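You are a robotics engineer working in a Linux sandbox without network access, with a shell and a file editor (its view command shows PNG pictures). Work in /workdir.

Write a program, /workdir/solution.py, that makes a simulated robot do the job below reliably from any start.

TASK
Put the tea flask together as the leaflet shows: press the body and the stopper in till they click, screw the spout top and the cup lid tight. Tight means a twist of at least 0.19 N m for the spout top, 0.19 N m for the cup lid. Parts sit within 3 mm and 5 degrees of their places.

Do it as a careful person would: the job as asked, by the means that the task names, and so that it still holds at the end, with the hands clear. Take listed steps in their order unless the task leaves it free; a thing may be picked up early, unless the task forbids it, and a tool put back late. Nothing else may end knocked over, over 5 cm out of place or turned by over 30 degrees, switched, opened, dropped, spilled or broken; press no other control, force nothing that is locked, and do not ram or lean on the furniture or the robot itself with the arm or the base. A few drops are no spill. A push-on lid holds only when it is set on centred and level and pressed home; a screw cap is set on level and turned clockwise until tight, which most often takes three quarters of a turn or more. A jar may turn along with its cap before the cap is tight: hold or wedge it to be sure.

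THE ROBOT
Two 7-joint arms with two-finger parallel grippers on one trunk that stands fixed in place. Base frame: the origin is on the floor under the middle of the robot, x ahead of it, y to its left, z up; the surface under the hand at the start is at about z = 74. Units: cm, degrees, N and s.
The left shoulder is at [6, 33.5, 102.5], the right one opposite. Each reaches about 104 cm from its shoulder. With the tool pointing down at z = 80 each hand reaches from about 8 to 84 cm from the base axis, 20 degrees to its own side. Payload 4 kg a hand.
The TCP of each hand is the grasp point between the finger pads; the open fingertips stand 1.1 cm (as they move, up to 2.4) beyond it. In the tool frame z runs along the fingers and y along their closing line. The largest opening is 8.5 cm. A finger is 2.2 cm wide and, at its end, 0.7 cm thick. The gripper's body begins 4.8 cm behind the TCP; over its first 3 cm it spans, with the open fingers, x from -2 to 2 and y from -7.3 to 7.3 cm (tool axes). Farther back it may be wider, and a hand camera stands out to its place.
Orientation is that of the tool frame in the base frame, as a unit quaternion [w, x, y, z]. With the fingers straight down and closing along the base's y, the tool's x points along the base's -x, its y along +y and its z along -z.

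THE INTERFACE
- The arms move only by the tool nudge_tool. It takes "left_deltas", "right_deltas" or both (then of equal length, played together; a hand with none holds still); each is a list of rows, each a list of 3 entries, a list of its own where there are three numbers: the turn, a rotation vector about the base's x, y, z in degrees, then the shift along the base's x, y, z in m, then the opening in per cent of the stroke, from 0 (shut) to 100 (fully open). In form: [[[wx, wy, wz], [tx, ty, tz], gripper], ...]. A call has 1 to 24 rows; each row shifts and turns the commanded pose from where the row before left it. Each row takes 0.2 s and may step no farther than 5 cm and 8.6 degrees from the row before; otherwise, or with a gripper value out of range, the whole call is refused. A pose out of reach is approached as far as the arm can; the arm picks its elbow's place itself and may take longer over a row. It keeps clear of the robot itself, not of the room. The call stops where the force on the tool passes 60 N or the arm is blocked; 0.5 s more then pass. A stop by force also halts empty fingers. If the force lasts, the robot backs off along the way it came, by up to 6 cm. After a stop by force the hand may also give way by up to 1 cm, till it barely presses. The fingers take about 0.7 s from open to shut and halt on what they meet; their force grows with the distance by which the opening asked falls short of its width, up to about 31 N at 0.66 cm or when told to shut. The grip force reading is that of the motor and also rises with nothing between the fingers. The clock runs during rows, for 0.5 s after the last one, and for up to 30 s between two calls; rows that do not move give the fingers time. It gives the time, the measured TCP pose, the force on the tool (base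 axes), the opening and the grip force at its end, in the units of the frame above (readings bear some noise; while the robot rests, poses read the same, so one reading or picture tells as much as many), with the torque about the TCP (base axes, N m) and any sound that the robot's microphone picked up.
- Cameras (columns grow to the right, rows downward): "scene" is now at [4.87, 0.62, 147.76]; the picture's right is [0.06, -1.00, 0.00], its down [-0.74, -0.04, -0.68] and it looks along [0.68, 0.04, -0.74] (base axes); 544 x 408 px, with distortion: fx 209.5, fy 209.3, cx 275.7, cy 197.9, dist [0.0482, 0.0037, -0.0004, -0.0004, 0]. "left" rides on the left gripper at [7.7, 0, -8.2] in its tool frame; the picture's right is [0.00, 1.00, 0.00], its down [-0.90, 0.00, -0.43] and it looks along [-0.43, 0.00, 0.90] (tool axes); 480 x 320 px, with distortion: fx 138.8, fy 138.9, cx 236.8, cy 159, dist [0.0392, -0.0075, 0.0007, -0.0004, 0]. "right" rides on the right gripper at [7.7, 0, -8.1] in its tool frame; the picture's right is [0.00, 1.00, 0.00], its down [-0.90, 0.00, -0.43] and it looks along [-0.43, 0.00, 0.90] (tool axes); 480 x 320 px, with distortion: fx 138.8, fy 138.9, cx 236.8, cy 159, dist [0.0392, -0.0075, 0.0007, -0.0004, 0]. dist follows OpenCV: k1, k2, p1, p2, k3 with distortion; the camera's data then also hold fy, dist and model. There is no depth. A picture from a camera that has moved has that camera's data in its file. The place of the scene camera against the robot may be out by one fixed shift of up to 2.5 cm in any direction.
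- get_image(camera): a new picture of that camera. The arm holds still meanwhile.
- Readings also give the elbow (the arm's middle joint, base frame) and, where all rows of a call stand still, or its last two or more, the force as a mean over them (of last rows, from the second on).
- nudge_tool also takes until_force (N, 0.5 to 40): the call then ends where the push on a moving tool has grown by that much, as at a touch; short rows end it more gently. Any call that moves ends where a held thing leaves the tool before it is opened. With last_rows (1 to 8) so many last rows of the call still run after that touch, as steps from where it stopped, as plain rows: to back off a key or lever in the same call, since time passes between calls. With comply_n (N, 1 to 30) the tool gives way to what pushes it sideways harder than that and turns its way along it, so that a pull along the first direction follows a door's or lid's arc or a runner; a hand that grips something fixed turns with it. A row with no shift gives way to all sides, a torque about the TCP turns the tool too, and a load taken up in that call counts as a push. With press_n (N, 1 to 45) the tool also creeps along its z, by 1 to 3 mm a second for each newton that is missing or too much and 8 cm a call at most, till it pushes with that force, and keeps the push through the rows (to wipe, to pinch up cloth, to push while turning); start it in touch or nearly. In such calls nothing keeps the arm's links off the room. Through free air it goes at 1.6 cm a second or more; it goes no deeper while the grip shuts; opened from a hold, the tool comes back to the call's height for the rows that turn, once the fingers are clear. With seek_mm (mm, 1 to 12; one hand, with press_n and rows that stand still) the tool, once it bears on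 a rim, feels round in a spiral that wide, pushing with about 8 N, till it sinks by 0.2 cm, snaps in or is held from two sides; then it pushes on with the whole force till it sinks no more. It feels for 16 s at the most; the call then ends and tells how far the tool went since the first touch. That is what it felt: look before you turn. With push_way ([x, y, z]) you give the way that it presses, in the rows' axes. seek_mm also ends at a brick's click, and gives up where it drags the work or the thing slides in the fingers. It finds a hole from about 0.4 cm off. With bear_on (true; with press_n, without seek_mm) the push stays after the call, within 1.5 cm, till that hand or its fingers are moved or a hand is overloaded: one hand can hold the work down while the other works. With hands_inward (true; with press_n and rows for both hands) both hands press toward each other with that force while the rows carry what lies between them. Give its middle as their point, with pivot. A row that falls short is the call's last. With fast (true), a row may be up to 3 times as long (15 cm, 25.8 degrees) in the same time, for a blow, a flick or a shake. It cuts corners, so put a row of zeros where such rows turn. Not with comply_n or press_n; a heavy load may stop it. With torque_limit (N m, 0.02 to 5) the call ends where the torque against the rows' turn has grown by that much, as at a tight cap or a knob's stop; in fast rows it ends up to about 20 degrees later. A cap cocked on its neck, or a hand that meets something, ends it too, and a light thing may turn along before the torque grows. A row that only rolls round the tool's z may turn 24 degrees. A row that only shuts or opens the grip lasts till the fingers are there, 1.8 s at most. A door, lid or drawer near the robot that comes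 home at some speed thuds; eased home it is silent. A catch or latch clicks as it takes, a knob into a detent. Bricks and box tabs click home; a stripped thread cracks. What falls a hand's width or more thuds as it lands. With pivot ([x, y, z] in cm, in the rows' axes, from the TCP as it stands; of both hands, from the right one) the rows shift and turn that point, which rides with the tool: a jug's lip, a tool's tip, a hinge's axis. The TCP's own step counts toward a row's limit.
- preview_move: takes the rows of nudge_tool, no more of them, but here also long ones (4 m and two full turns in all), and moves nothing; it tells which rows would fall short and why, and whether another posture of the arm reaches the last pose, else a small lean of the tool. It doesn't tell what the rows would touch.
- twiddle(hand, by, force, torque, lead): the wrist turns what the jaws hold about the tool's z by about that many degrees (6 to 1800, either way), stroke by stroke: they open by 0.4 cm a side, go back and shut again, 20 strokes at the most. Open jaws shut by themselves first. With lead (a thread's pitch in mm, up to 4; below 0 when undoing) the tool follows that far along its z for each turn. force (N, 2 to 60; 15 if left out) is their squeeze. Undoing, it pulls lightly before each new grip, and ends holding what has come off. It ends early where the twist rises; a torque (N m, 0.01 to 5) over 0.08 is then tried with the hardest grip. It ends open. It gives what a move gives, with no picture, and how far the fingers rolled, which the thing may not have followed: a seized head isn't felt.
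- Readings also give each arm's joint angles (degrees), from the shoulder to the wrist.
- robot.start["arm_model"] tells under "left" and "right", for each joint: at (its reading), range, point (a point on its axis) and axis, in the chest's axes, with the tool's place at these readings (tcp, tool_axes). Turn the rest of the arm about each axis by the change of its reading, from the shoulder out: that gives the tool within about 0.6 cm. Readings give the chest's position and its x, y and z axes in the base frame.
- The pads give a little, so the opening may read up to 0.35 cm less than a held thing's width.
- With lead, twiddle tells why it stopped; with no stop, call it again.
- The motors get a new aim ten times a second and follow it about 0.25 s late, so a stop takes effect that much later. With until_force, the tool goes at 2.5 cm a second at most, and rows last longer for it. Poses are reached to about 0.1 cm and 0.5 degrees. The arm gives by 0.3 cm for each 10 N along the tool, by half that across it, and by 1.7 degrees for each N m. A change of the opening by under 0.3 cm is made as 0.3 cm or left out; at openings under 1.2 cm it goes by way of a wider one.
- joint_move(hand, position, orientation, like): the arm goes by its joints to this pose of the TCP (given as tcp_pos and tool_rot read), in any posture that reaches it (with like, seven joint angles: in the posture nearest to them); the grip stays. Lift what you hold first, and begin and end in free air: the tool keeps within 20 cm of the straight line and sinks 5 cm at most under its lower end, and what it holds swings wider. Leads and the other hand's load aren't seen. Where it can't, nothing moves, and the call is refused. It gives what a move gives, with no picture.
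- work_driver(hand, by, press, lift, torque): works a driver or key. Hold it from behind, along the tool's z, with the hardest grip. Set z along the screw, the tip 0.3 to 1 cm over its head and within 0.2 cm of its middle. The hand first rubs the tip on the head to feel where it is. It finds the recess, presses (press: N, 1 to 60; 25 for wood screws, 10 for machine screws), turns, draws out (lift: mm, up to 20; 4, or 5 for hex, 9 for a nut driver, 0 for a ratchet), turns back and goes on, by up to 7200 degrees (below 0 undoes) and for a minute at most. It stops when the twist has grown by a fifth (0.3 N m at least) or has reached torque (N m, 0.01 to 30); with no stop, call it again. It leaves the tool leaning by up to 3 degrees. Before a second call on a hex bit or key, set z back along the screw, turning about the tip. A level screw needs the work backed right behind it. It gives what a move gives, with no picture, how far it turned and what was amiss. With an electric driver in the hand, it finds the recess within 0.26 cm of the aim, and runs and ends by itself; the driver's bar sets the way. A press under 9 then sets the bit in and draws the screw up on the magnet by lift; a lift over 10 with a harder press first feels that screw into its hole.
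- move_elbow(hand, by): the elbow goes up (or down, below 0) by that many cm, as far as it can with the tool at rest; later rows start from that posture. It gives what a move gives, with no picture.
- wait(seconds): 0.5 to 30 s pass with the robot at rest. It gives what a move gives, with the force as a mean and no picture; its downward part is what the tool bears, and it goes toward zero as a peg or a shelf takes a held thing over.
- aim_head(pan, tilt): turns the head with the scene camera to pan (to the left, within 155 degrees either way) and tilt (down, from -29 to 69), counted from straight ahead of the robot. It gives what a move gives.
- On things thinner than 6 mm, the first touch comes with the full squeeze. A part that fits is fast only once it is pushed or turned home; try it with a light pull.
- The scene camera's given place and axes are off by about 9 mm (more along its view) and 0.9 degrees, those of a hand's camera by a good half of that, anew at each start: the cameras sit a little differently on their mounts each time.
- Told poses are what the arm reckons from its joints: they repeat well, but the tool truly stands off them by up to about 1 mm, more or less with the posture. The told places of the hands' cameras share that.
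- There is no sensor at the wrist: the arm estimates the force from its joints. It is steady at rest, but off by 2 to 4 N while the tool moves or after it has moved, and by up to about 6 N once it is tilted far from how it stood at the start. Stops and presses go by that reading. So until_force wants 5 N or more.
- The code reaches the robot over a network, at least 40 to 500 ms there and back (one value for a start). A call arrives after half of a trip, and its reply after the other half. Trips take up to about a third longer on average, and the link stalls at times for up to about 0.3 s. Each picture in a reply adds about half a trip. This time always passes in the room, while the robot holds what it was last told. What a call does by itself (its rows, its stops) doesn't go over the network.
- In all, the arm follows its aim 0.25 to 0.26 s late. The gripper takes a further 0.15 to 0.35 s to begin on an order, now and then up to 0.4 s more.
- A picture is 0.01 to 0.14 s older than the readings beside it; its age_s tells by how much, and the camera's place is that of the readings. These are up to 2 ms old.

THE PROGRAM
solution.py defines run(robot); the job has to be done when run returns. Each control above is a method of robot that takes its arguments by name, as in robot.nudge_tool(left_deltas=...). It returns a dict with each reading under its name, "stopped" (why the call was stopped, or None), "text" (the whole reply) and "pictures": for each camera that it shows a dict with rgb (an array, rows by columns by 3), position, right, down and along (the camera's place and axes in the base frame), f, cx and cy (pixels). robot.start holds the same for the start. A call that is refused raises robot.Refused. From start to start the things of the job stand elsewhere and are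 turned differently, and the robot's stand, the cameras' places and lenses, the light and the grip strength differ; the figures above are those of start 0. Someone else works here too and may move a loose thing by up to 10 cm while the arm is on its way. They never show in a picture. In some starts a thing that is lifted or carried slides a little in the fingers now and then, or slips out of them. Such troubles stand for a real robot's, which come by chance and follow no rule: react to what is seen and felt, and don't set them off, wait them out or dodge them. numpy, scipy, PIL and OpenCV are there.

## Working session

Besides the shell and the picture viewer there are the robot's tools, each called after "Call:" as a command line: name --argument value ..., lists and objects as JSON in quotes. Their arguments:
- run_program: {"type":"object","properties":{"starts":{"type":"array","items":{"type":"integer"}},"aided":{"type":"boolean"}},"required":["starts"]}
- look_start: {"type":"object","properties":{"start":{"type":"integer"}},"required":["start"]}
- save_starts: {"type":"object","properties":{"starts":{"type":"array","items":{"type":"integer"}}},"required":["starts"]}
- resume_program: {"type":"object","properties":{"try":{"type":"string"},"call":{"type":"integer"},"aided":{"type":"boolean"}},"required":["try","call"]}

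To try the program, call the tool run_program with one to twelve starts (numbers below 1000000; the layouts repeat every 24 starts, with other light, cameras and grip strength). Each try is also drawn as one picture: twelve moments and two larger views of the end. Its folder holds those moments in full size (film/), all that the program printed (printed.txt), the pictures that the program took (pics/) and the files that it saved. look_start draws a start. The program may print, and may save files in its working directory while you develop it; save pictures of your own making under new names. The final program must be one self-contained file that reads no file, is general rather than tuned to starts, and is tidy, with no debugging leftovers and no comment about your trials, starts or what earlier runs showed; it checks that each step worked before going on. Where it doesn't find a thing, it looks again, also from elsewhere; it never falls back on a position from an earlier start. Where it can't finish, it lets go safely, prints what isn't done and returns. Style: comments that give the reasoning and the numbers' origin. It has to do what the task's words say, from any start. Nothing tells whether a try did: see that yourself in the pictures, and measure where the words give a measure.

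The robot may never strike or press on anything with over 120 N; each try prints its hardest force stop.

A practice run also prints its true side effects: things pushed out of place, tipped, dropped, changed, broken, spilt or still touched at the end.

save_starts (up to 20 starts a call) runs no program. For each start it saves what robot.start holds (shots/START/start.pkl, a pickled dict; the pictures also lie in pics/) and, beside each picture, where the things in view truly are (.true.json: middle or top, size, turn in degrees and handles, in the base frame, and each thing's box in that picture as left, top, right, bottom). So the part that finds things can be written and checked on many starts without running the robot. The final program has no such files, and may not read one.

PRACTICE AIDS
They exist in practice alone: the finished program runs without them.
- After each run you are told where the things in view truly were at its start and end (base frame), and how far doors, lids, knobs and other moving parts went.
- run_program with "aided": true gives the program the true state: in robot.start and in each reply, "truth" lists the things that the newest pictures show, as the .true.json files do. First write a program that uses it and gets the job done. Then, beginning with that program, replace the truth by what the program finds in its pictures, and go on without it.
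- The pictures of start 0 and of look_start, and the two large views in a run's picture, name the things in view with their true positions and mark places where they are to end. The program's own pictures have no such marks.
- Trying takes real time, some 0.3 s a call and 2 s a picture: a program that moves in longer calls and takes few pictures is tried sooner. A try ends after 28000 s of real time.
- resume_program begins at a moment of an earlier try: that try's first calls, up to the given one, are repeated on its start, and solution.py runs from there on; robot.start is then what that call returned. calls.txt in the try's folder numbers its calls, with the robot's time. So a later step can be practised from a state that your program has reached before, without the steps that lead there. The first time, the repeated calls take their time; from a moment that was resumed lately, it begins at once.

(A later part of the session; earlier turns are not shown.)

```bash
cd /workdir; ls runs | tail -30; grep -v 'locate\|  pic\|      fit' runs/038_start3002/log.txt | sed -n 1,140p | cut -c1-220
```

```text
036_start3016
036_start3017
036_start3018
036_start3019
036_start3020
036_start3021
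036_start3022
036_start3023
037_start3000
037_start3002
037_start3004
037_start3005
037_start3007
037_start3009
037_start3013
037_start3015
037_start3018
037_start3020
037_start3021
037_start3023
038_start3000
038_start3001
038_start3002
038_start3003
038_start3005
038_start3008
038_start3012
038_start3015
038_start3016
038_start3019
   8.4 c1    . joint l 0  [22.5, 39.03, 90.97] F [1.4, 0.4, -0.1] w 8.51 q [-6, 18, 5, 124, 5, 68, 9]  
   9.4 c2    . nudge l 2  [22.51, 39.03, 90.97] F [1.2, 0.5, -0.2] w 8.51 q [-6, 18, 5, 124, 5, 68, 9]  
  17.0 c3    . joint r 0  [22.5, -38.98, 91.0] F [0.8, 2.2, -1.8] w 8.51 q [-10, 18, 2, 124, 5, 68, 8]  
  18.0 c4    . nudge r 2  [22.5, -38.97, 91.0] F [0.8, 2.2, -1.9] w 8.51 q [-10, 18, 2, 124, 6, 68, 8]  
  19.3 c5    . aim_h r 0  [22.5, -38.97, 91.0] F [0.7, 2.1, -1.7] w 8.51 q [-10, 18, 2, 124, 6, 68, 8]  
  19.3 c6   record boot [73.46  2.59 74.  ] 0 5.0 err[ 0.56  0.09 -0.  ] tilt0
  19.3 c6   record stopper [ 60.04 -32.91  74.  ] 0 5.0 err[ 0.04  0.69 -0.  ] tilt0
  19.3 c6   record cork sleeve [48.29 15.31 74.  ] 0 5.0 err[ 1.19  0.31 -0.  ] tilt0
  19.3 c6   record spout top [57.91  4.23 74.  ] 0 5.0 err[ 0.91  0.23 -0.  ] tilt0
  19.3 c6   record carry ring [53.03 32.32 74.  ] 0 5.0 err[ 1.52  0.18 -0.  ] tilt0
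  19.3 c6   record cup lid [ 64.64 -19.29  74.  ] 0 5.0 err[ 0.34  0.41 -0.  ] tilt0
  19.3 c6   record body [75.91 11.45 76.6 ] 90 5.0 err[ 1.31 -0.25 -0.  ] tilt90
  19.3 c6   record tea basket [ 77.57 -19.73  74.  ] 0 5.0 err[0.57 0.17 0.05] tilt0
  19.3 c6   record strainer lid [65.41 -8.09 74.  ] 0 5.0 err[0.81 0.21 0.03] tilt0
  34.8 c7    . nudge r 17  [59.0, -33.02, 91.0] F [-0.7, 0.5, 0.1] w 8.51 q [-1, 37, -1, 80, 1, 63, 0]  
  39.1 c9    . nudge r 15  [57.6, -32.73, 85.01] F [-0.7, -0.3, 0.4] w 8.51 q [-11, 41, -19, 88, 16, 54, 62]  
  42.7 c11    . nudge r 12  [56.19, -42.01, 90.0] F [-1.7, -0.6, -1.9] w 8.51 q [-14, 35, -6, 86, 4, 59, 28]  
  47.4 c13    . nudge r 17  [60.6, -29.1, 83.0] F [0.2, 0.4, -0.1] w 8.51 q [14, 45, 17, 82, -15, 55, -63]  
  51.1 c15    . nudge r 12  [58.78, -34.1, 82.0] F [-2.1, -0.1, -2.0] w 8.51 q [0, 43, 3, 87, -3, 50, -16]  
  51.1 c16 CAL {'left': (0, [0.0, 0.0, 0.0, 0.0, 0.0, 0.0]), 'right': (7, [-0.35, 0.61, -0.73, 0.16, 0.51, 0.06]), 'scene': (0, [0.0, 0.0, 0.0, 0.0, 0.0, 0.0])}
  55.9 c17    . nudge r 17  [22.47, -39.04, 90.99] F [1.0, 1.4, -1.1] w 8.51 q [-10, 18, 1, 124, 6, 68, 7]  
  59.8 c18    . nudge l 16  [47.4, 15.73, 92.4] F [-1.2, 0.8, 0.1] w 8.51 q [17, 26, -7, 96, 4, 58, -3]  
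  64.0 c20    . nudge l 14  [54.99, 6.71, 86.76] F [-0.7, -0.5, 1.5] w 8.51 q [33, 42, 9, 78, -7, 60, -68]  
  67.9 c22    . nudge l 12  [48.83, -1.53, 91.83] F [-1.0, 1.9, 0.6] w 8.51 q [36, 39, -5, 75, 3, 66, -32]  
  72.7 c24    . nudge l 17  [59.58, 7.7, 84.84] F [-1.2, 1.0, 0.9] w 8.51 q [13, 51, -26, 69, 22, 64, 61]  
  76.4 c26    . nudge l 12  [55.64, 4.22, 83.81] F [-0.7, -0.1, 0.7] w 8.51 q [23, 48, -13, 75, 11, 59, 12]  
  76.4 c27 CAL {'left': (12, [0.09, -0.01, -0.56, -0.45, 0.23, 0.6]), 'right': (7, [-0.35, 0.61, -0.73, 0.16, 0.51, 0.06]), 'scene': (0, [0.0, 0.0, 0.0, 0.0, 0.0, 0.0])}
  82.2 c28    . nudge l 14  [52.0, 32.31, 86.82] F [-0.1, 0.0, 1.8] w 8.51 q [-1, 32, -2, 99, 1, 49, 0]  
  86.6 c30    . nudge l 15  [22.5, 38.96, 90.97] F [-1.2, 1.8, -1.0] w 8.51 q [-9, 18, 2, 124, 6, 68, 8]  
  91.5 c31    . nudge r 21  [63.7, -8.32, 88.08] F [-1.9, -1.3, -1.2] w 8.51 q [20, 52, -8, 56, 7, 72, -4]  
  94.8 c33    . nudge r 9  [63.38, -19.8, 90.79] F [-1.5, -0.4, -1.0] w 8.51 q [10, 45, -7, 66, 5, 70, -2]  
  94.8 c34 CAL {'left': (14, [0.09, -0.0, -0.55, -0.43, 0.22, 0.69]), 'right': (15, [-0.37, 0.57, -0.78, 0.02, 0.59, 0.01]), 'scene': (8, [0.42, 0.27, -1.01, -0.2, -0.19, -0.91])}
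  94.8 c34 PICK cork sleeve left [47.59 14.82 79.22] [-24. -30.  -0.] 0.8
 101.0 c35    . nudge r 19  [22.49, -38.96, 90.98] F [1.1, 0.2, -1.6] w 8.51 q [-11, 18, 0, 124, 6, 68, 8]  
 104.8 c36    . nudge l 16  [47.6, 14.91, 84.21] F [-0.4, 1.1, 0.4] w 8.51 q [20, 54, -8, 67, 5, 89, -4]  
 107.5 c39    . nudge l 4  [47.59, 14.92, 84.23] F [-0.9, 1.3, -0.6] w 7.91 q [20, 54, -8, 67, 5, 89, -3]  
 110.8 c40    . nudge l 13 {'until_force': 10.0} [47.59, 14.89, 79.17] F [-1.8, 1.0, 0.9] w 7.91 q [20, 58, -7, 69, 6, 84, -4]  
 113.0 c41    . nudge l 2  [47.59, 14.88, 79.18] F [-1.7, 1.1, 0.7] w 5.91 q [20, 58, -7, 69, 6, 83, -4]  
 114.5 c42    . nudge l 4  [47.6, 14.92, 81.19] F [0.7, 1.3, -3.0] w 5.91 q [20, 57, -7, 68, 5, 86, -3]  
 114.5 c42 SET [45.12  6.12 76.95] 90 [62. 60.  0.]
 117.6 c43    . nudge l 12  [45.09, 8.18, 81.76] F [-0.2, 0.6, -0.4] w 5.91 q [56, 35, 21, 111, 3, 28, -61]  
 121.8 c44    . nudge l 11 {'until_force': 20.0} [42.74, 1.46, 79.25] F [-0.2, 0.4, 1.3] w 5.91 q [90, 78, 52, 71, 0, 77, -117]  
 124.7 c45    . nudge l 11 {'until_force': 6.0} [42.71, 1.53, 77.49] F [-1.9, 1.4, 0.7] w 5.91 q [89, 79, 52, 70, -1, 77, -118]  
 126.2 c46    . nudge l 2  [42.71, 1.53, 77.49] F [-1.8, 1.3, 0.7] w 7.91 q [89, 79, 52, 70, -1, 77, -118]  
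 126.2 c46   record cork sleeve [45.12  6.12 76.95] 90 2.0 err[-0.4   0.3  -0.05] tilt90
 128.2 c47    . nudge l 7  [42.69, 1.51, 83.94] F [-1.5, -0.3, -1.3] w 7.91 q [90, 73, 54, 72, 2, 79, -115]  
 129.7 c48    . nudge l 2  [42.69, 1.5, 83.94] F [-1.4, -0.2, -1.5] w 8.51 q [90, 73, 54, 72, 2, 79, -115]  
 129.7 c49 PRINT LAID cork sleeve [45.1  6.1 77. ] -118
 129.7 c49 PICK tea basket left [ 76.56 -19.03  81.66] [-57.  45.  -0.] 1.2
 136.3 c50    . nudge l 20  [76.61, -18.96, 86.67] F [-1.5, -0.4, 1.6] w 8.51 q [13, 77, -64, 45, 58, 37, 6]  
 139.4 c53    . nudge l 4  [76.47, -19.01, 86.65] F [-0.7, -1.0, 0.9] w 6.21 q [13, 77, -64, 45, 58, 37, 5]  
 142.7 c54    . nudge l 13 {'until_force': 10.0} [76.47, -18.99, 81.57] F [0.2, -1.4, 1.8] w 6.21 q [13, 80, -61, 46, 59, 32, 5]  
 144.9 c55    . nudge l 2  [76.47, -19.0, 81.61] F [0.2, -1.6, 1.6] w 4.21 q [13, 80, -61, 46, 59, 32, 5]  
 146.3 c56    . nudge l 4  [76.53, -18.99, 83.64] F [-0.8, -1.1, 1.6] w 4.21 q [13, 79, -62, 46, 58, 34, 6]  
 146.3 c56 SET [ 44.46 -11.19  76.1 ] 90 [ 34. -45.  -0.]
 149.2 c57    . nudge l 11  [66.0, -13.89, 87.93] F [0.0, 0.5, -0.7] w 4.21 q [33, 71, -45, 22, 47, 82, -25]  
 159.2 c58    . nudge l 19 {'until_force': 20.0} [50.8, -6.87, 78.7] F [-0.5, 0.2, 1.8] w 4.21 q [10, 83, -58, 40, 17, 88, -71]  
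 161.9 c59    . nudge l 10 {'until_force': 6.0} [50.82, -6.87, 77.14] F [-0.3, 1.4, 4.7] w 4.21 q [10, 85, -57, 40, 17, 87, -70]  
 163.3 c60    . nudge l 2  [50.8, -6.86, 77.03] F [-1.3, 0.1, 1.1] w 6.28 q [10, 85, -57, 40, 17, 87, -70]  
 163.3 c60   record tea basket [ 44.46 -11.19  76.1 ] 90 2.0 err[0.  0.1 0.1] tilt86
 165.2 c61    . nudge l 6  [50.83, -6.93, 82.85] F [-0.4, 0.9, -0.7] w 6.28 q [10, 80, -59, 40, 16, 91, -74]  
 166.7 c62    . nudge l 2  [50.83, -6.94, 82.83] F [-0.4, 0.8, -0.8] w 8.51 q [10, 80, -59, 40, 16, 91, -73]  
 166.7 c63 PRINT LAID tea basket [ 44.5 -11.2  76.1] 34
 166.7 c63 PICK cup lid right [ 64.65 -19.93  78.5 ] [-66. -30.  -0.] 1.0
 172.5 c64    . nudge l 22  [24.06, 36.33, 90.98] F [-0.4, 1.0, 0.2] w 8.51 q [-56, 46, -78, 120, 30, 83, -44] stopped in row 20 (left hand): the arm was blocked; the commanded pose is now the measured one ['the left upp
 172.5 c64 PRINT the left arm fell short: stopped in row 20 (left hand): the arm was blocked; the commanded pose is now the measured one
 172.5 c65 PICK stopper right [ 60.07 -33.34  77.36] [ 0.  0. -0.] 0.0
 175.9 c66    . nudge l 6  [23.52, 36.96, 91.01] F [0.2, 1.0, -0.7] w 8.51 q [-56, 43, -76, 121, 29, 82, -40] stopped in row 4 (left hand): the arm was blocked (upper arm on something outside); the commanded pose is now 
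 175.9 c66 PRINT the left arm fell short: stopped in row 4 (left hand): the arm was blocked (upper arm on something outside); the commanded pose is now the measured one
 175.9 c67 PICK stopper right [ 60.07 -33.34  77.36] [-20.   0.  -0.] 0.1
 178.6 c68    . nudge l 6  [22.47, 38.99, 91.01] F [-1.2, 0.5, 0.3] w 8.51 q [-61, 43, -77, 122, 30, 82, -37]  
 183.0 c69    . joint l 0  [22.52, 38.98, 91.03] F [-1.3, 0.2, -1.1] w 8.51 q [-8, 18, 3, 124, 5, 68, 8]  
 184.1 c70    . nudge l 2  [22.51, 38.98, 91.02] F [-1.2, 0.3, -1.1] w 8.51 q [-8, 18, 3, 124, 5, 68, 8]  
 188.2 c71    . nudge r 17  [60.08, -33.34, 82.41] F [-0.5, -1.2, -1.0] w 8.51 q [2, 44, 4, 84, -3, 52, -17]  
 191.5 c74    . nudge r 4  [60.08, -33.48, 82.42] F [-0.7, -0.2, -0.7] w 4.39 q [2, 44, 4, 84, -3, 52, -17]  
 194.7 c75    . nudge r 13 {'until_force': 10.0} [60.1, -33.5, 77.31] F [-1.1, -0.3, 0.2] w 4.39 q [1, 49, 4, 86, -4, 46, -16]  
 196.4 c76    . nudge r 2  [60.11, -33.5, 77.34] F [-0.9, -0.3, 0.4] w 2.39 q [1, 49, 4, 86, -4, 46, -16]  
 197.9 c77    . nudge r 4  [60.14, -33.47, 79.37] F [-1.5, 0.0, -1.0] w 2.39 q [2, 47, 4, 85, -4, 48, -16]  
 197.9 c77 SET [52.5 13.  74. ] 0 [85. -0. -0.]
 202.5 c78    . nudge r 19  [52.93, 9.97, 84.55] F [-1.1, -0.5, -0.8] w 2.39 q [35, 56, -19, 57, 17, 69, 26]  
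 206.0 c79    . nudge r 6 {'until_force': 20.0} [52.56, 12.95, 79.11] F [-0.8, -1.0, -0.6] w 2.39 q [37, 63, -19, 52, 18, 68, 32]  
 208.7 c80    . nudge r 10 {'until_force': 6.0} [52.64, 12.98, 77.45] F [-0.7, -0.2, 0.1] w 2.39 q [37, 64, -19, 53, 18, 66, 31]  
 210.2 c81    . nudge r 2  [52.65, 12.98, 77.46] F [-0.6, -0.1, 0.2] w 4.44 q [37, 64, -19, 53, 18, 66, 31]  
 210.2 c81   record stopper [52.5 13.  74. ] 0 2.0 err[-0.2  0.1  0. ] tilt0
 212.0 c82    . nudge r 6  [52.54, 12.94, 82.36] F [-1.2, -0.2, -0.3] w 4.44 q [37, 60, -20, 51, 18, 71, 32]  
 213.7 c83    . nudge r 2  [52.54, 12.94, 82.34] F [-1.3, -0.3, -0.2] w 8.51 q [37, 60, -20, 51, 18, 71, 32]  
 213.7 c84 PICK cup lid right [ 64.36 -19.55  78.22] [13. -0. -0.] 0.0
 218.6 c85    . nudge r 16  [64.31, -19.55, 83.24] F [-0.6, -1.1, -0.9] w 8.51 q [11, 50, -4, 69, 4, 61, -2]  
 221.7 c88    . nudge r 4  [64.29, -19.66, 83.25] F [-0.5, -0.1, -0.1] w 7.43 q [11, 50, -4, 69, 4, 61, -2]  
 224.9 c89    . nudge r 13 {'until_force': 10.0} [64.31, -19.66, 78.21] F [-2.3, 0.8, 0.2] w 7.43 q [11, 54, -4, 71, 4, 55, -2]  
 227.1 c90    . nudge r 2  [64.28, -19.67, 78.2] F [-1.5, 0.4, -0.7] w 5.45 q [11, 54, -4, 71, 4, 55, -2]  
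 228.5 c91    . nudge r 4  [64.34, -19.67, 80.19] F [-1.4, -1.1, -2.0] w 5.45 q [11, 53, -4, 70, 4, 57, -2]  
 228.5 c91 SET [48. 22. 74.] 0 [53. -0. -0.]
 232.6 c92    . nudge r 16  [52.59, 10.18, 85.4] F [-1.3, -0.5, -0.6] w 5.45 q [38, 54, -10, 56, 9, 70, -6]  
 239.7 c93    . nudge r 12 {'until_force': 20.0} [48.03, 21.94, 79.99] F [-1.5, 0.3, -0.9] w 5.45 q [49, 68, -11, 36, 11, 77, -3]  
 242.6 c94    . nudge r 11 {'until_force': 6.0} [48.01, 21.94, 78.23] F [-0.8, 0.1, -0.2] w 5.45 q [49, 69, -11, 37, 11, 75, -3]  
 244.0 c95    . nudge r 2  [48.01, 21.94, 78.23] F [-0.7, 0.3, -0.2] w 7.43 q [49, 69, -11, 37, 11, 75, -3]  
 244.0 c95   record cup lid [48. 22. 74.] 0 2.0 err[-0.1  0.1  0. ] tilt0
 245.9 c96    . nudge r 6  [47.99, 22.09, 83.28] F [0.0, -1.2, -0.2] w 7.43 q [50, 66, -11, 34, 10, 80, -3]  
 247.4 c97    . nudge r 2  [47.99, 22.08, 83.24] F [0.0, -1.3, -0.2] w 8.51 q [50, 66, -11, 34, 10, 80, -3]  
 247.4 c98 PICK strainer lid right [64.56 -8.11 77.55] [23.  0. -0.] 0.0
 252.5 c99    . nudge r 16  [64.59, -8.21, 82.54] F [0.2, -1.1, -3.4] w 8.51 q [20, 56, -6, 58, 6, 66, -3]  
 256.1 c102    . nudge r 4  [64.6, -8.2, 82.49] F [0.4, -0.7, -3.7] w 3.15 q [20, 56, -6, 58, 6, 66, -3]  
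 259.1 c103    . nudge r 12 {'until_force': 10.0} [64.55, -8.18, 77.51] F [-1.6, 0.4, 0.4] w 3.15 q [20, 60, -6, 60, 6, 60, -3]  
 260.8 c104    . nudge r 2  [64.57, -8.17, 77.56] F [-1.2, 0.6, 1.1] w 1.15 q [20, 59, -6, 60, 6, 60, -3]  
 262.2 c105    . nudge r 4  [64.62, -8.17, 79.57] F [-0.2, 1.5, -0.4] w 1.15 q [20, 58, -6, 60, 6, 62, -3]  
 262.2 c105 SET [58.5 -6.5 74. ] 0 [47.  0. -0.]
 264.7 c106    . nudge r 9  [58.53, -6.48, 79.38] F [-1.4, -0.5, 0.6] w 1.15 q [20, 53, -13, 73, 12, 56, 12]  
 267.6 c107    . nudge r 11 {'until_force': 6.0} [58.51, -6.43, 77.57] F [-0.8, -1.2, -0.3] w 1.15 q [20, 54, -13, 73, 13, 54, 12]  
 269.1 c108    . nudge r 2  [58.51, -6.43, 77.57] F [-0.7, -1.2, -0.2] w 3.13 q [20, 54, -13, 73, 13, 54, 12]  
 269.1 c108   record strainer lid [58.5 -6.5 74. ] 0 2.0 err[0.   0.   0.03] tilt0
 270.9 c109    . nudge r 6  [58.51, -6.54, 82.6] F [-1.7, 0.5, -2.0] w 3.13 q [20, 50, -13, 72, 12, 59, 13]  
 272.9 c110    . nudge r 2  [58.5, -6.54, 82.57] F [-1.7, 0.5, -2.0] w 8.51 q [20, 50, -13, 72, 12, 60, 13]  
 272.9 c111 PICK cork sleeve left [43.23  1.6  77.75] [-118.  -30.   -0.] 1.0
 278.7 c112    . nudge r 20  [22.46, -39.01, 90.98] F [-1.7, 1.4, -1.7] w 8.51 q [-8, 18, 3, 124, 5, 68, 8]  
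 283.4 c113    . nudge l 20  [43.2, 1.59, 84.1] F [-0.6, -0.1, 0.2] w 8.51 q [43, 49, -23, 84, 43, 75, 35]  
 286.0 c116    . nudge l 4  [43.29, 1.69, 84.13] F [-0.5, 0.4, -0.2] w 7.91 q [43, 48, -23, 85, 44, 74, 35]  
 289.8 c117    . nudge l 16 {'until_force': 10.0} [43.31, 1.72, 77.62] F [-1.0, -0.7, 0.7] w 7.91 q [44, 55, -21, 86, 47, 68, 31]  
 290.9 c118    . nudge l 2  [43.33, 1.7, 77.76] F [-1.5, 0.1, 0.1] w 7.91 q [44, 55, -21, 86, 46, 69, 31]  
 293.1 c119    . nudge l 2  [43.29, 1.71, 77.74] F [-1.1, 1.1, -0.4] w 5.84 q [44, 55, -21, 86, 46, 68, 30]  
 294.5 c120    . nudge l 4  [43.24, 1.67, 79.75] F [-0.3, -0.2, -1.3] w 5.84 q [44, 53, -21, 86, 46, 70, 32]  
 294.5 c120 SET [45.  7. 74.] 0 [66. 60. -0.]
 299.4 c121    . nudge l 21  [44.21, 4.66, 81.79] F [-0.3, 0.0, 0.3] w 5.84 q [76, 38, 36, 122, 11, 8, -63]  
 302.9 c122    . nudge l 12 {'until_force': 20.0} [44.7, 6.3, 80.66] F [-1.4, -0.4, 0.5] w 5.84 q [88, 76, 56, 77, -2, 74, -114]  
 305.5 c123    . nudge l 10 {'until_force': 6.0} [44.68, 6.32, 78.96] F [-1.7, -0.3, 1.4] w 5.84 q [88, 78, 55, 76, -3, 73, -115]  
 307.2 c124    . nudge l 2  [44.68, 6.32, 78.97] F [-1.7, -0.5, 1.7] w 7.91 q [88, 78, 55, 76, -3, 73, -115]  
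 307.2 c124   record cork sleeve [45.  7. 74.] 0 2.0 err[0. 0. 0.] tilt0
 309.1 c125    . nudge l 6  [44.69, 6.21, 83.89] F [-0.5, 0.0, -0.8] w 7.91 q [88, 73, 57, 78, -1, 75, -112]  
 310.6 c126    . nudge l 2  [44.7, 6.21, 83.88] F [-0.6, -0.2, -0.8] w 8.51 q [88, 73, 57, 78, -1, 75, -112]  
 310.6 c127 PICK tea basket right [50.65 -7.15 77.28] [ 33. -30.  -0.] 0.8
 316.7 c128    . nudge l 19  [22.51, 38.97, 91.0] F [0.2, 0.7, -0.4] w 8.51 q [8, 19, 23, 124, 1, 68, 16]  
 320.9 c129    . nudge r 18  [50.7, -7.14, 82.9] F [0.2, 0.9, -0.6] w 8.51 q [28, 64, -8, 47, 7, 99, -1]  
 323.6 c132    . nudge r 4  [50.59, -7.14, 82.93] F [0.1, 0.2, 0.8] w 6.21 q [28, 64, -8, 47, 7, 99, -1]  
 327.0 c133    . nudge r 14 {'until_force': 10.0} [50.59, -7.17, 77.17] F [1.2, -0.1, -0.9] w 6.21 q [28, 68, -8, 49, 8, 93, -1]  
 329.2 c134    . nudge r 2  [50.59, -7.17, 77.19] F [1.1, -0.1, -0.8] w 4.21 q [28, 68, -8, 49, 8, 93, -1]  
 330.6 c135    . nudge r 4  [50.59, -7.16, 79.18] F [0.6, 2.2, -0.6] w 4.21 q [28, 67, -8, 48, 7, 95, -1]  
 330.6 c135 SET [61.5 14.5 74. ] 0 [-19.  56.   0.]
 334.4 c136    . nudge r 15  [58.19, 9.74, 88.9] F [-0.3, -1.2, 0.2] w 4.21 q [66, 48, 25, 79, 20, 38, -73]  
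 339.5 c137    . nudge r 8 {'until_force': 20.0} [60.55, 14.87, 83.23] F [2.9, -4.3, 0.4] w 4.21 q [78, 71, 41, 61, 23, 48, -98]  
 342.3 c138    . nudge r 11 {'until_force': 6.0} [60.56, 14.83, 81.52] F [-0.9, -2.1, -1.7] w 4.21 q [78, 73, 41, 61, 22, 47, -99]  
```

```bash
cd /workdir; cat dev/debug.py; cat dev/kin.py; cat dev/elbow.py
```

```text
# ===== DEVELOPMENT ONLY =====
import pickle as _pk, time as _tm, traceback as _tb, builtins as _bi
_NM={'flask boot':BOOT,'flask body':BODY,'cork sleeve':SLEEVE,'carry ring':RING,'tea basket':BASKET,'strainer lid':LID,'spout top':SPOUT,'stopper':STOPPER,'cup lid':CUP}
class _D: t=0; T={}; lines=[]; n=0; calls=0; job=None; pics=[]
def _log(*a):
    _D.lines.append(f'{_D.t:6.1f} c{_D.calls} '+' '.join(str(np.round(x,2)) if isinstance(x,(np.ndarray,float)) else str(x) for x in a))
def print(*a):
    _log('PRINT',*a)
    if 'is in place' not in str(a[0]): _bi.print(f'{_D.t:.0f}',*a)
class _R:
    def __init__(s,r): s.r=r; s.start=r.start; s.Refused=r.Refused
    def __getattr__(s,name):
        def f(**kw):
            rep=getattr(s.r,name)(**kw); _D.calls+=1; _D.t=rep.get('t',_D.t)
            for t in rep.get('truth',[]):
                if t['name'] in _NM: _D.T[_NM[t['name']]]=t
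            if name!='get_image':
                h=kw.get('hand') or ('left' if 'left_deltas' in kw else 'right')
                extra=[l for l in rep['text'].split('\n') if l!=rep['stopped'] and not l.startswith(('t:','left_','right_','chest','head','left joints allow','right joints allow','hardest','stops so','stopped'))]
                opt={k:v for k,v in kw.items() if k in('until_force','press_n','seek_mm','by')}
                _log('   .',name[:5],h[0],len(kw.get(h+'_deltas',[])),opt or '',rep[h+'_tcp_pos'],'F',rep[h+'_force'],'w',rep[h+'_grip_width'],'q',[round(q) for q in rep[h+'_joint angles']],rep['stopped'] or '',extra or '')
            return rep
        return f
def _true(part):
    t=_D.T.get(part)
    if t is None: return None
    c=np.array(t['centre'],float)
    return c-1.55*heading(t['yaw']) if part is RING else c
def _err(part,pose):
    p=part if part in PARTS else BOOT; c=_true(p)
    return '' if c is None else f"err{np.round(pose.world(p.middle)-c,2)} tilt{_D.T[p]['tilt']}"
def _wrap(cls,name,before=None,after=None):
    f=getattr(cls,name)
    def g(s,*a,**k):
        if before: before(s,*a,**k)
        r=f(s,*a,**k)
        if after: after(s,r,*a,**k)
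        return r
    setattr(cls,name,g)
def _key(p): return p.name if p in PARTS else len(p.outlines)
def _took(s,pic,cam):
    _D.n+=1; _D.pic=pic; _log('  pic',_D.n,cam,'call',_D.calls)
    _D.pics.append(dict(n=_D.n,call=_D.calls,cam=cam,error=s.mounts[cam].error.copy(),boxes=[(tuple(f),b) for f,b in pic.robot_boxes],poses={_key(p):tuple(q) for p,q in s.bench.poses.items()},
        load=[(_key(h.load.part),tuple(h.pose@h.load.pose)) for h in (s.left,s.right) if h.load],fits=[],truth={p.name:t for p,t in _D.T.items()},leaflet=s.bench.leaflet and tuple(s.bench.leaflet.pose)))
_wrap(Watcher,'take',after=_took)
_wrap(Watcher,'locate',after=lambda s,r,pic,part:_log('    locate',part.name,'none' if r is None else f'{r.score:.2f} D{np.linalg.norm(r.fit.pose.p-pic.pose.p):.0f} '+_err(part,r.fit.pose)))
_wrap(Watcher,'record',before=lambda s,part,pose,d:_log('  record',part.name,pose.p,round(pose.tilt),d,_err(part,pose)))
_wrap(Watcher,'lose',before=lambda s,part,spot:_log('  LOSE',part.name,spot,_true(part)))
for _n in ('calibrate','survey'): _wrap(Watcher,_n,after=lambda s,r,*a:_log('CAL',{k:(len(m.notes),m.error.round(2).tolist()) for k,m in s.mounts.items()}))
_wrap(Watcher,'glance',after=lambda s,r,*a,**k:s.suspects and _log('  SUSPECTS',k,[p.name for p in s.suspects]))
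_wrap(Watcher,'suspect',before=lambda s,part:_log('  SUSPECT',part.name,s.bench.poses[part].p,_true(part)))
_wrap(Job,'put_aside',before=lambda s,h:_log('ASIDE',h.load.part.name,h.pose.p))
_wrap(Watcher,'search_near',before=lambda s,part,spot:_log('SEARCH',part.name,spot,_true(part)))
_wrap(Job,'pick',before=lambda s,part,g:_log('PICK',part.name,g.hand.side,g.tool.p,np.round(g.hand.angles(g.tool)),round(g.cost,1)))
_wrap(Job,'set_down',before=lambda s,h,tool,pose:_log('SET',pose.p,round(pose.tilt),np.round(h.angles(tool))))
_wrap(Job,'mount',before=lambda s,part:_log('MOUNT',part.name,s.perched and s.perched.p))
_wrap(Job,'sight_flask',after=lambda s,r,part:_log('  flask',s.bench.poses[s.bench.flask].p,_err(s.bench.flask,s.bench.poses[s.bench.flask])))
_wrap(Job,'sight_load',after=lambda s,r:_log('  load',r,s.left.load.pose.p,'pitch',s.left.angles(s.holding_at(HOME))[1],'at',s.load_pose().p,_err(s.left.load.part,s.load_pose())))
_wrap(Job,'find_on_flask',after=lambda s,r,part:_log('  onflask',r and (r.p-s.on_axis(JOINTS[part].seat).p),r and float(r.tilt),_D.T.get(part,{}).get('foot_top_z'),_D.T.get(part,{}).get('tilt')))
_fe=fit_edges
def fit_edges(picture,part,pose,shift,*a,**k):
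    r=_fe(picture,part,pose,shift,*a,**k)
    import sys
    who=sys._getframe(1).f_code.co_name
    if who not in('examine','note') and _D.pics:
        _D.pics[-1]['fits'].append((who,_key(part),tuple(pose),tuple(r.pose),r.match,r.share,tuple(picture.pose)))
        _log('      fit',who,part.name,r.pose.p-pose.p,'tilt',float(r.pose.tilt),'m',float(r.match),'s',float(r.share))
    return r
_lk=likeness
def likeness(picture,part,fit,ground=0.75):
    r=_lk(picture,part,fit,ground)
    import sys
    who=sys._getframe(1).f_code.co_name
    if who!='examine': _log('      like',who,part.name,float(r))
    return r
_run=run
def run(robot):
    _D.lines=[]; _D.T={}; _D.n=0; _D.calls=0; _D.pics=[]; _D.t=0; t0=_tm.process_time()
    try: _run(_R(robot))
    except Exception: _bi.print(_tb.format_exc()[-900:])
    _bi.print('cpu',round(_tm.process_time()-t0),'pics',_D.n,'calls',_D.calls)
    open('log.txt','w').write('\n'.join(_D.lines)+'\n'); _pk.dump(_D.pics,open('pics.pkl','wb'))
import numpy as np
from scipy.spatial.transform import Rotation as Ro
def q2R(q): return Ro.from_quat([q[1],q[2],q[3],q[0]]).as_matrix()
def R2q(R):
    x,y,z,w=Ro.from_matrix(R).as_quat(); return [float(w),float(x),float(y),float(z)]
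def frame(z,x):
    z=np.array(z,float); z/=np.linalg.norm(z); x=np.array(x,float); x-=z*(x@z); x/=np.linalg.norm(x)
    return np.column_stack([x,np.cross(z,x),z])
def rot(a,t):
    K=np.array([[0,-a[2],a[1]],[a[2],0,-a[0]],[-a[1],a[0],0]]); return np.eye(3)+np.sin(t)*K+(1-np.cos(t))*K@K
class Arm:
    def __init__(s,start,hand):
        m=start['arm_model'][hand]; C=np.array(start['chest axes']).T; c=np.array(start['chest position'])
        s.at=np.array(m['at']); s.rng=np.array(m['range']); s.pt=np.array(m['point'])@C.T+c
        s.ax=np.array(m['axis'])@C.T; s.ax/=np.linalg.norm(s.ax,axis=1)[:,None]
        s.tcp=C@np.array(m['tcp'])+c; s.R=C@np.array(m['tool_axes']).T
    def fk(s,q):
        R=np.eye(3); t=np.zeros(3); P=[];A=[]
        for i in range(7):
            P.append(R@s.pt[i]+t); A.append(R@s.ax[i])
            Ri=rot(s.ax[i],np.radians(q[i]-s.at[i])); t=t+R@(s.pt[i]-Ri@s.pt[i]); R=R@Ri
        return R@s.tcp+t,R@s.R,np.array(P),np.array(A)
    def ik(s,p,R,q,it=100):
        q=np.array(q,float)
        for k in range(it):
            pp,RR,P,A=s.fk(q)
            e=np.r_[p-pp,30*Ro.from_matrix(R@RR.T).as_rotvec()]
            J=np.vstack([np.cross(A,pp-P).T,30*A.T])
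            Ji=J.T@np.linalg.inv(J@J.T+4*np.eye(6))
            mid=s.rng.mean(1); half=(s.rng[:,1]-s.rng[:,0])/2
            u=(q-mid)/half
            n=-0.3*u**5*(k<it-10)
            dq=Ji@e+(np.eye(7)-np.linalg.pinv(J)@J)@n
            dq*=min(1,0.3/np.abs(dq).max())
            q=np.clip(q+np.degrees(dq),s.rng[:,0],s.rng[:,1])
        return q,np.linalg.norm(e)
import re,glob,sys,numpy as np
for b in sys.argv[1:]:
    out=[]
    for f in sorted(glob.glob(f'runs/{b}_*/log.txt')):
        best=(0,''); 
        for l in open(f):
            m=re.search(r'\. \w+ l .* q \[(.*?)\]',l)
            if m:
                q=np.radians(eval(m[1])); y=33.5-42.1*np.sin(q[1])*np.sin(q[0])
                if y>best[0]: best=(y,l[:7]+m[1])
        out.append((round(best[0]),f[5:-8],best[1]))
    out.sort(reverse=True); print(b,[o[0] for o in out]); [print('    ',o) for o in out[:3] if o[0]>46]
```

```bash
cd /workdir; grep -l move_elbow -r dev tmp/*.py runs/*/calls.txt 2>/dev/null | head; grep -h -m3 -r 'move_elbow' runs/*/calls.txt | head; grep -v 'locate\|  pic\|      fit' runs/038_start3019/log.txt | awk '{c=substr($2,2)+0; if (c>=150 && c<=215) print}' | cut -c1-200
```

```text
 347.5 c151    . nudge r 4  [57.89, -15.69, 82.4] F [-1.5, 1.2, -0.1] w 4.44 q [19, 45, 0, 82, -1, 53, 1]  
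 350.7 c152    . nudge r 13 {'until_force': 10.0} [57.88, -15.64, 77.35] F [-1.7, 0.3, 0.1] w 4.44 q [19, 49, 0, 84, -1, 46, 1]  
 352.1 c153    . nudge r 2  [57.89, -15.64, 77.36] F [-1.8, 0.3, 0.2] w 2.35 q [19, 49, 0, 84, -1, 46, 1]  
 353.4 c154    . nudge r 4  [57.86, -15.68, 79.37] F [-0.9, -0.5, -1.2] w 2.35 q [18, 47, 0, 84, -1, 49, 1]  
 353.4 c154 SET [40.5 10.  74. ] 0 [72.  0. -0.]
 356.9 c155    . nudge r 14  [42.23, 7.43, 85.0] F [-0.8, -0.2, -0.9] w 2.35 q [42, 43, -11, 81, 10, 57, 11]  
 361.2 c156    . nudge r 7 {'until_force': 20.0} [40.61, 10.07, 79.23] F [-1.1, 0.2, 1.3] w 2.35 q [44, 49, -12, 82, 12, 50, 12]  
 364.0 c157    . nudge r 11 {'until_force': 6.0} [40.65, 10.04, 77.37] F [-1.7, -0.9, 2.2] w 2.35 q [45, 51, -11, 83, 12, 48, 12]  
 365.6 c158    . nudge r 2  [40.65, 10.04, 77.37] F [-1.6, -1.0, 1.4] w 4.44 q [45, 51, -11, 83, 12, 48, 12]  
 365.6 c158   record stopper [40.5 10.  74. ] 0 2.0 err[-0.2  0.   0. ] tilt0
 367.4 c159    . nudge r 6  [40.42, 10.01, 82.38] F [-1.8, -0.2, -1.6] w 4.44 q [44, 46, -12, 81, 11, 54, 12]  
 368.9 c160    . nudge r 2  [40.42, 10.0, 82.36] F [-1.5, -0.4, -1.3] w 8.51 q [44, 46, -12, 81, 11, 54, 12]  
 368.9 c161 PICK boot left [43.21 -0.25 77.84] [-121.  -30.   -0.] 1.0
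 374.6 c162    . nudge r 21  [22.44, -38.96, 90.95] F [-1.7, -0.6, -0.8] w 8.51 q [0, 18, 13, 124, 3, 67, 12]  
 379.4 c163    . nudge l 21  [43.2, -0.2, 84.18] F [1.7, 0.4, 0.5] w 8.51 q [52, 48, -11, 82, 36, 71, 42]  
 381.7 c166    . nudge l 4  [43.21, -0.2, 84.2] F [1.6, 0.4, 0.4] w 8.25 q [52, 48, -11, 82, 36, 71, 42]  
 385.5 c167    . nudge l 16 {'until_force': 10.0} [43.22, -0.21, 77.69] F [0.6, 0.3, 0.1] w 8.25 q [52, 54, -10, 84, 38, 65, 38]  
 386.5 c168    . nudge l 2  [43.22, -0.09, 77.83] F [1.3, -0.3, 0.3] w 8.25 q [52, 54, -10, 84, 38, 65, 38]  
 387.5 c169    . nudge l 2  [43.2, -0.23, 77.81] F [0.8, 0.0, 0.2] w 8.25 q [52, 54, -10, 84, 38, 65, 38]  
 388.5 c170    . nudge l 2  [43.22, -0.08, 77.81] F [0.8, 0.6, -0.6] w 8.25 q [52, 54, -10, 84, 38, 65, 38]  
 390.4 c171    . nudge l 2  [43.2, -0.1, 77.84] F [1.1, 0.3, -0.6] w 6.07 q [52, 54, -10, 84, 38, 65, 38]  
 391.7 c172    . nudge l 4  [43.2, -0.08, 79.85] F [0.7, 1.2, -0.6] w 6.07 q [52, 52, -10, 84, 38, 67, 40]  
 391.7 c172 SET [43. -5. 74.] 0 [34. 60.  0.]
 394.9 c173    . nudge l 13  [42.95, -2.15, 79.88] F [1.7, 0.3, -0.1] w 6.07 q [35, 42, -11, 98, 9, 37, 10]  
 401.1 c174    . nudge l 17 {'until_force': 20.0} [42.34, -5.48, 77.9] F [1.1, 1.1, -1.2] w 6.07 q [86, 67, 19, 82, -138, -64, 42]  
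 403.6 c175    . nudge l 10 {'until_force': 6.0} [42.33, -5.43, 76.17] F [1.2, 0.6, -0.2] w 6.07 q [86, 69, 19, 82, -137, -63, 40]  
 405.4 c176    . nudge l 2  [42.32, -5.45, 76.25] F [1.5, 0.8, -0.1] w 8.21 q [86, 68, 19, 82, -137, -63, 40]  
 405.4 c176   record boot [43. -5. 74.] 0 2.0 err[0. 0. 0.] tilt0
 407.2 c177    . nudge l 6  [42.43, -5.47, 81.13] F [1.4, 0.8, -1.8] w 8.21 q [86, 63, 20, 83, -137, -66, 43]  
 408.7 c178    . nudge l 2  [42.43, -5.48, 81.13] F [1.4, 0.8, -1.8] w 8.51 q [86, 63, 20, 83, -137, -66, 43]  
 408.7 c179 PICK body left [71.02 21.44 77.51] [ 69. -30. -12.] 1.6
 413.9 c180    . nudge l 18  [70.99, 21.45, 84.43] F [0.9, 0.4, -0.2] w 8.51 q [-22, 70, -54, 52, -161, -69, 104]  
 416.2 c183    . nudge l 4  [71.09, 21.33, 84.46] F [0.2, -0.4, -0.2] w 7.19 q [-22, 71, -56, 52, -159, -70, 103]  
 420.2 c184    . nudge l 17 {'until_force': 10.0} [71.11, 21.3, 77.34] F [1.5, -0.6, -0.7] w 7.19 q [-23, 79, -62, 53, -148, -66, 102]  
 421.2 c185    . nudge l 2  [71.1, 21.43, 77.59] F [1.0, -0.8, -0.2] w 7.19 q [-23, 79, -62, 53, -149, -66, 102]  
 422.2 c186    . nudge l 2  [71.09, 21.32, 77.44] F [1.4, -0.4, 0.0] w 7.19 q [-23, 79, -62, 53, -148, -66, 102]  
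 423.2 c187    . nudge l 2  [71.12, 21.31, 77.6] F [1.1, -0.7, -0.5] w 7.19 q [-23, 79, -62, 53, -149, -66, 101]  
 425.3 c188    . nudge l 2  [71.13, 21.31, 77.61] F [1.2, -0.9, -0.3] w 5.13 q [-23, 79, -62, 53, -149, -66, 102]  
 426.7 c189    . nudge l 4  [71.13, 21.27, 79.62] F [-0.3, 0.6, -1.8] w 5.13 q [-23, 77, -63, 53, -149, -67, 101]  
 426.7 c189 SET [67.5 22.  74. ] 0 [69. 60.  0.]
 430.7 c190    . nudge l 17  [67.16, 21.19, 84.77] F [2.4, 1.0, -1.9] w 5.13 q [28, 68, -16, 61, -110, -90, 47]  
 433.5 c191    . nudge l 11 {'until_force': 6.0} [67.14, 21.19, 82.99] F [0.9, 1.3, 0.4] w 5.13 q [28, 69, -16, 60, -110, -90, 46]  
 435.0 c192    . nudge l 2  [67.14, 21.19, 83.0] F [0.7, 1.4, 1.4] w 7.24 q [28, 69, -16, 60, -110, -90, 46]  
 435.0 c192   record body [67.5 22.  74. ] 0 2.0 err[ 0.  -0.1  0. ] tilt0
 437.2 c193    . nudge l 8  [67.14, 21.16, 90.63] F [2.1, 0.4, -0.9] w 7.24 q [28, 63, -17, 60, -111, -93, 52]  
 438.7 c194    . nudge l 2  [67.14, 21.16, 90.63] F [2.1, 0.4, -0.9] w 8.51 q [28, 63, -17, 60, -111, -93, 52]  
 438.7 c195 PRINT the boot is in place
 438.7 c195 MOUNT body None
 438.7 c196   SUSPECTS {'strict': True} ['spout top', 'body']
 445.3 c197    . nudge l 20  [24.85, 38.4, 91.55] F [0.8, 0.6, 0.9] w 8.51 q [-63, 40, -80, 122, -149, -78, 140] stopped in row 18 (left hand): the arm was blocked (upper arm on something outside); th
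 445.3 c197 PRINT the left arm fell short: stopped in row 18 (left hand): the arm was blocked (upper arm on something outside); the commanded pose is now the measured one
 445.3 c197 PRINT stopped: test over; tilts {}; not done: body, cork sleeve, carry ring, tea basket, strainer lid, spout top, stopper, cup lid
```

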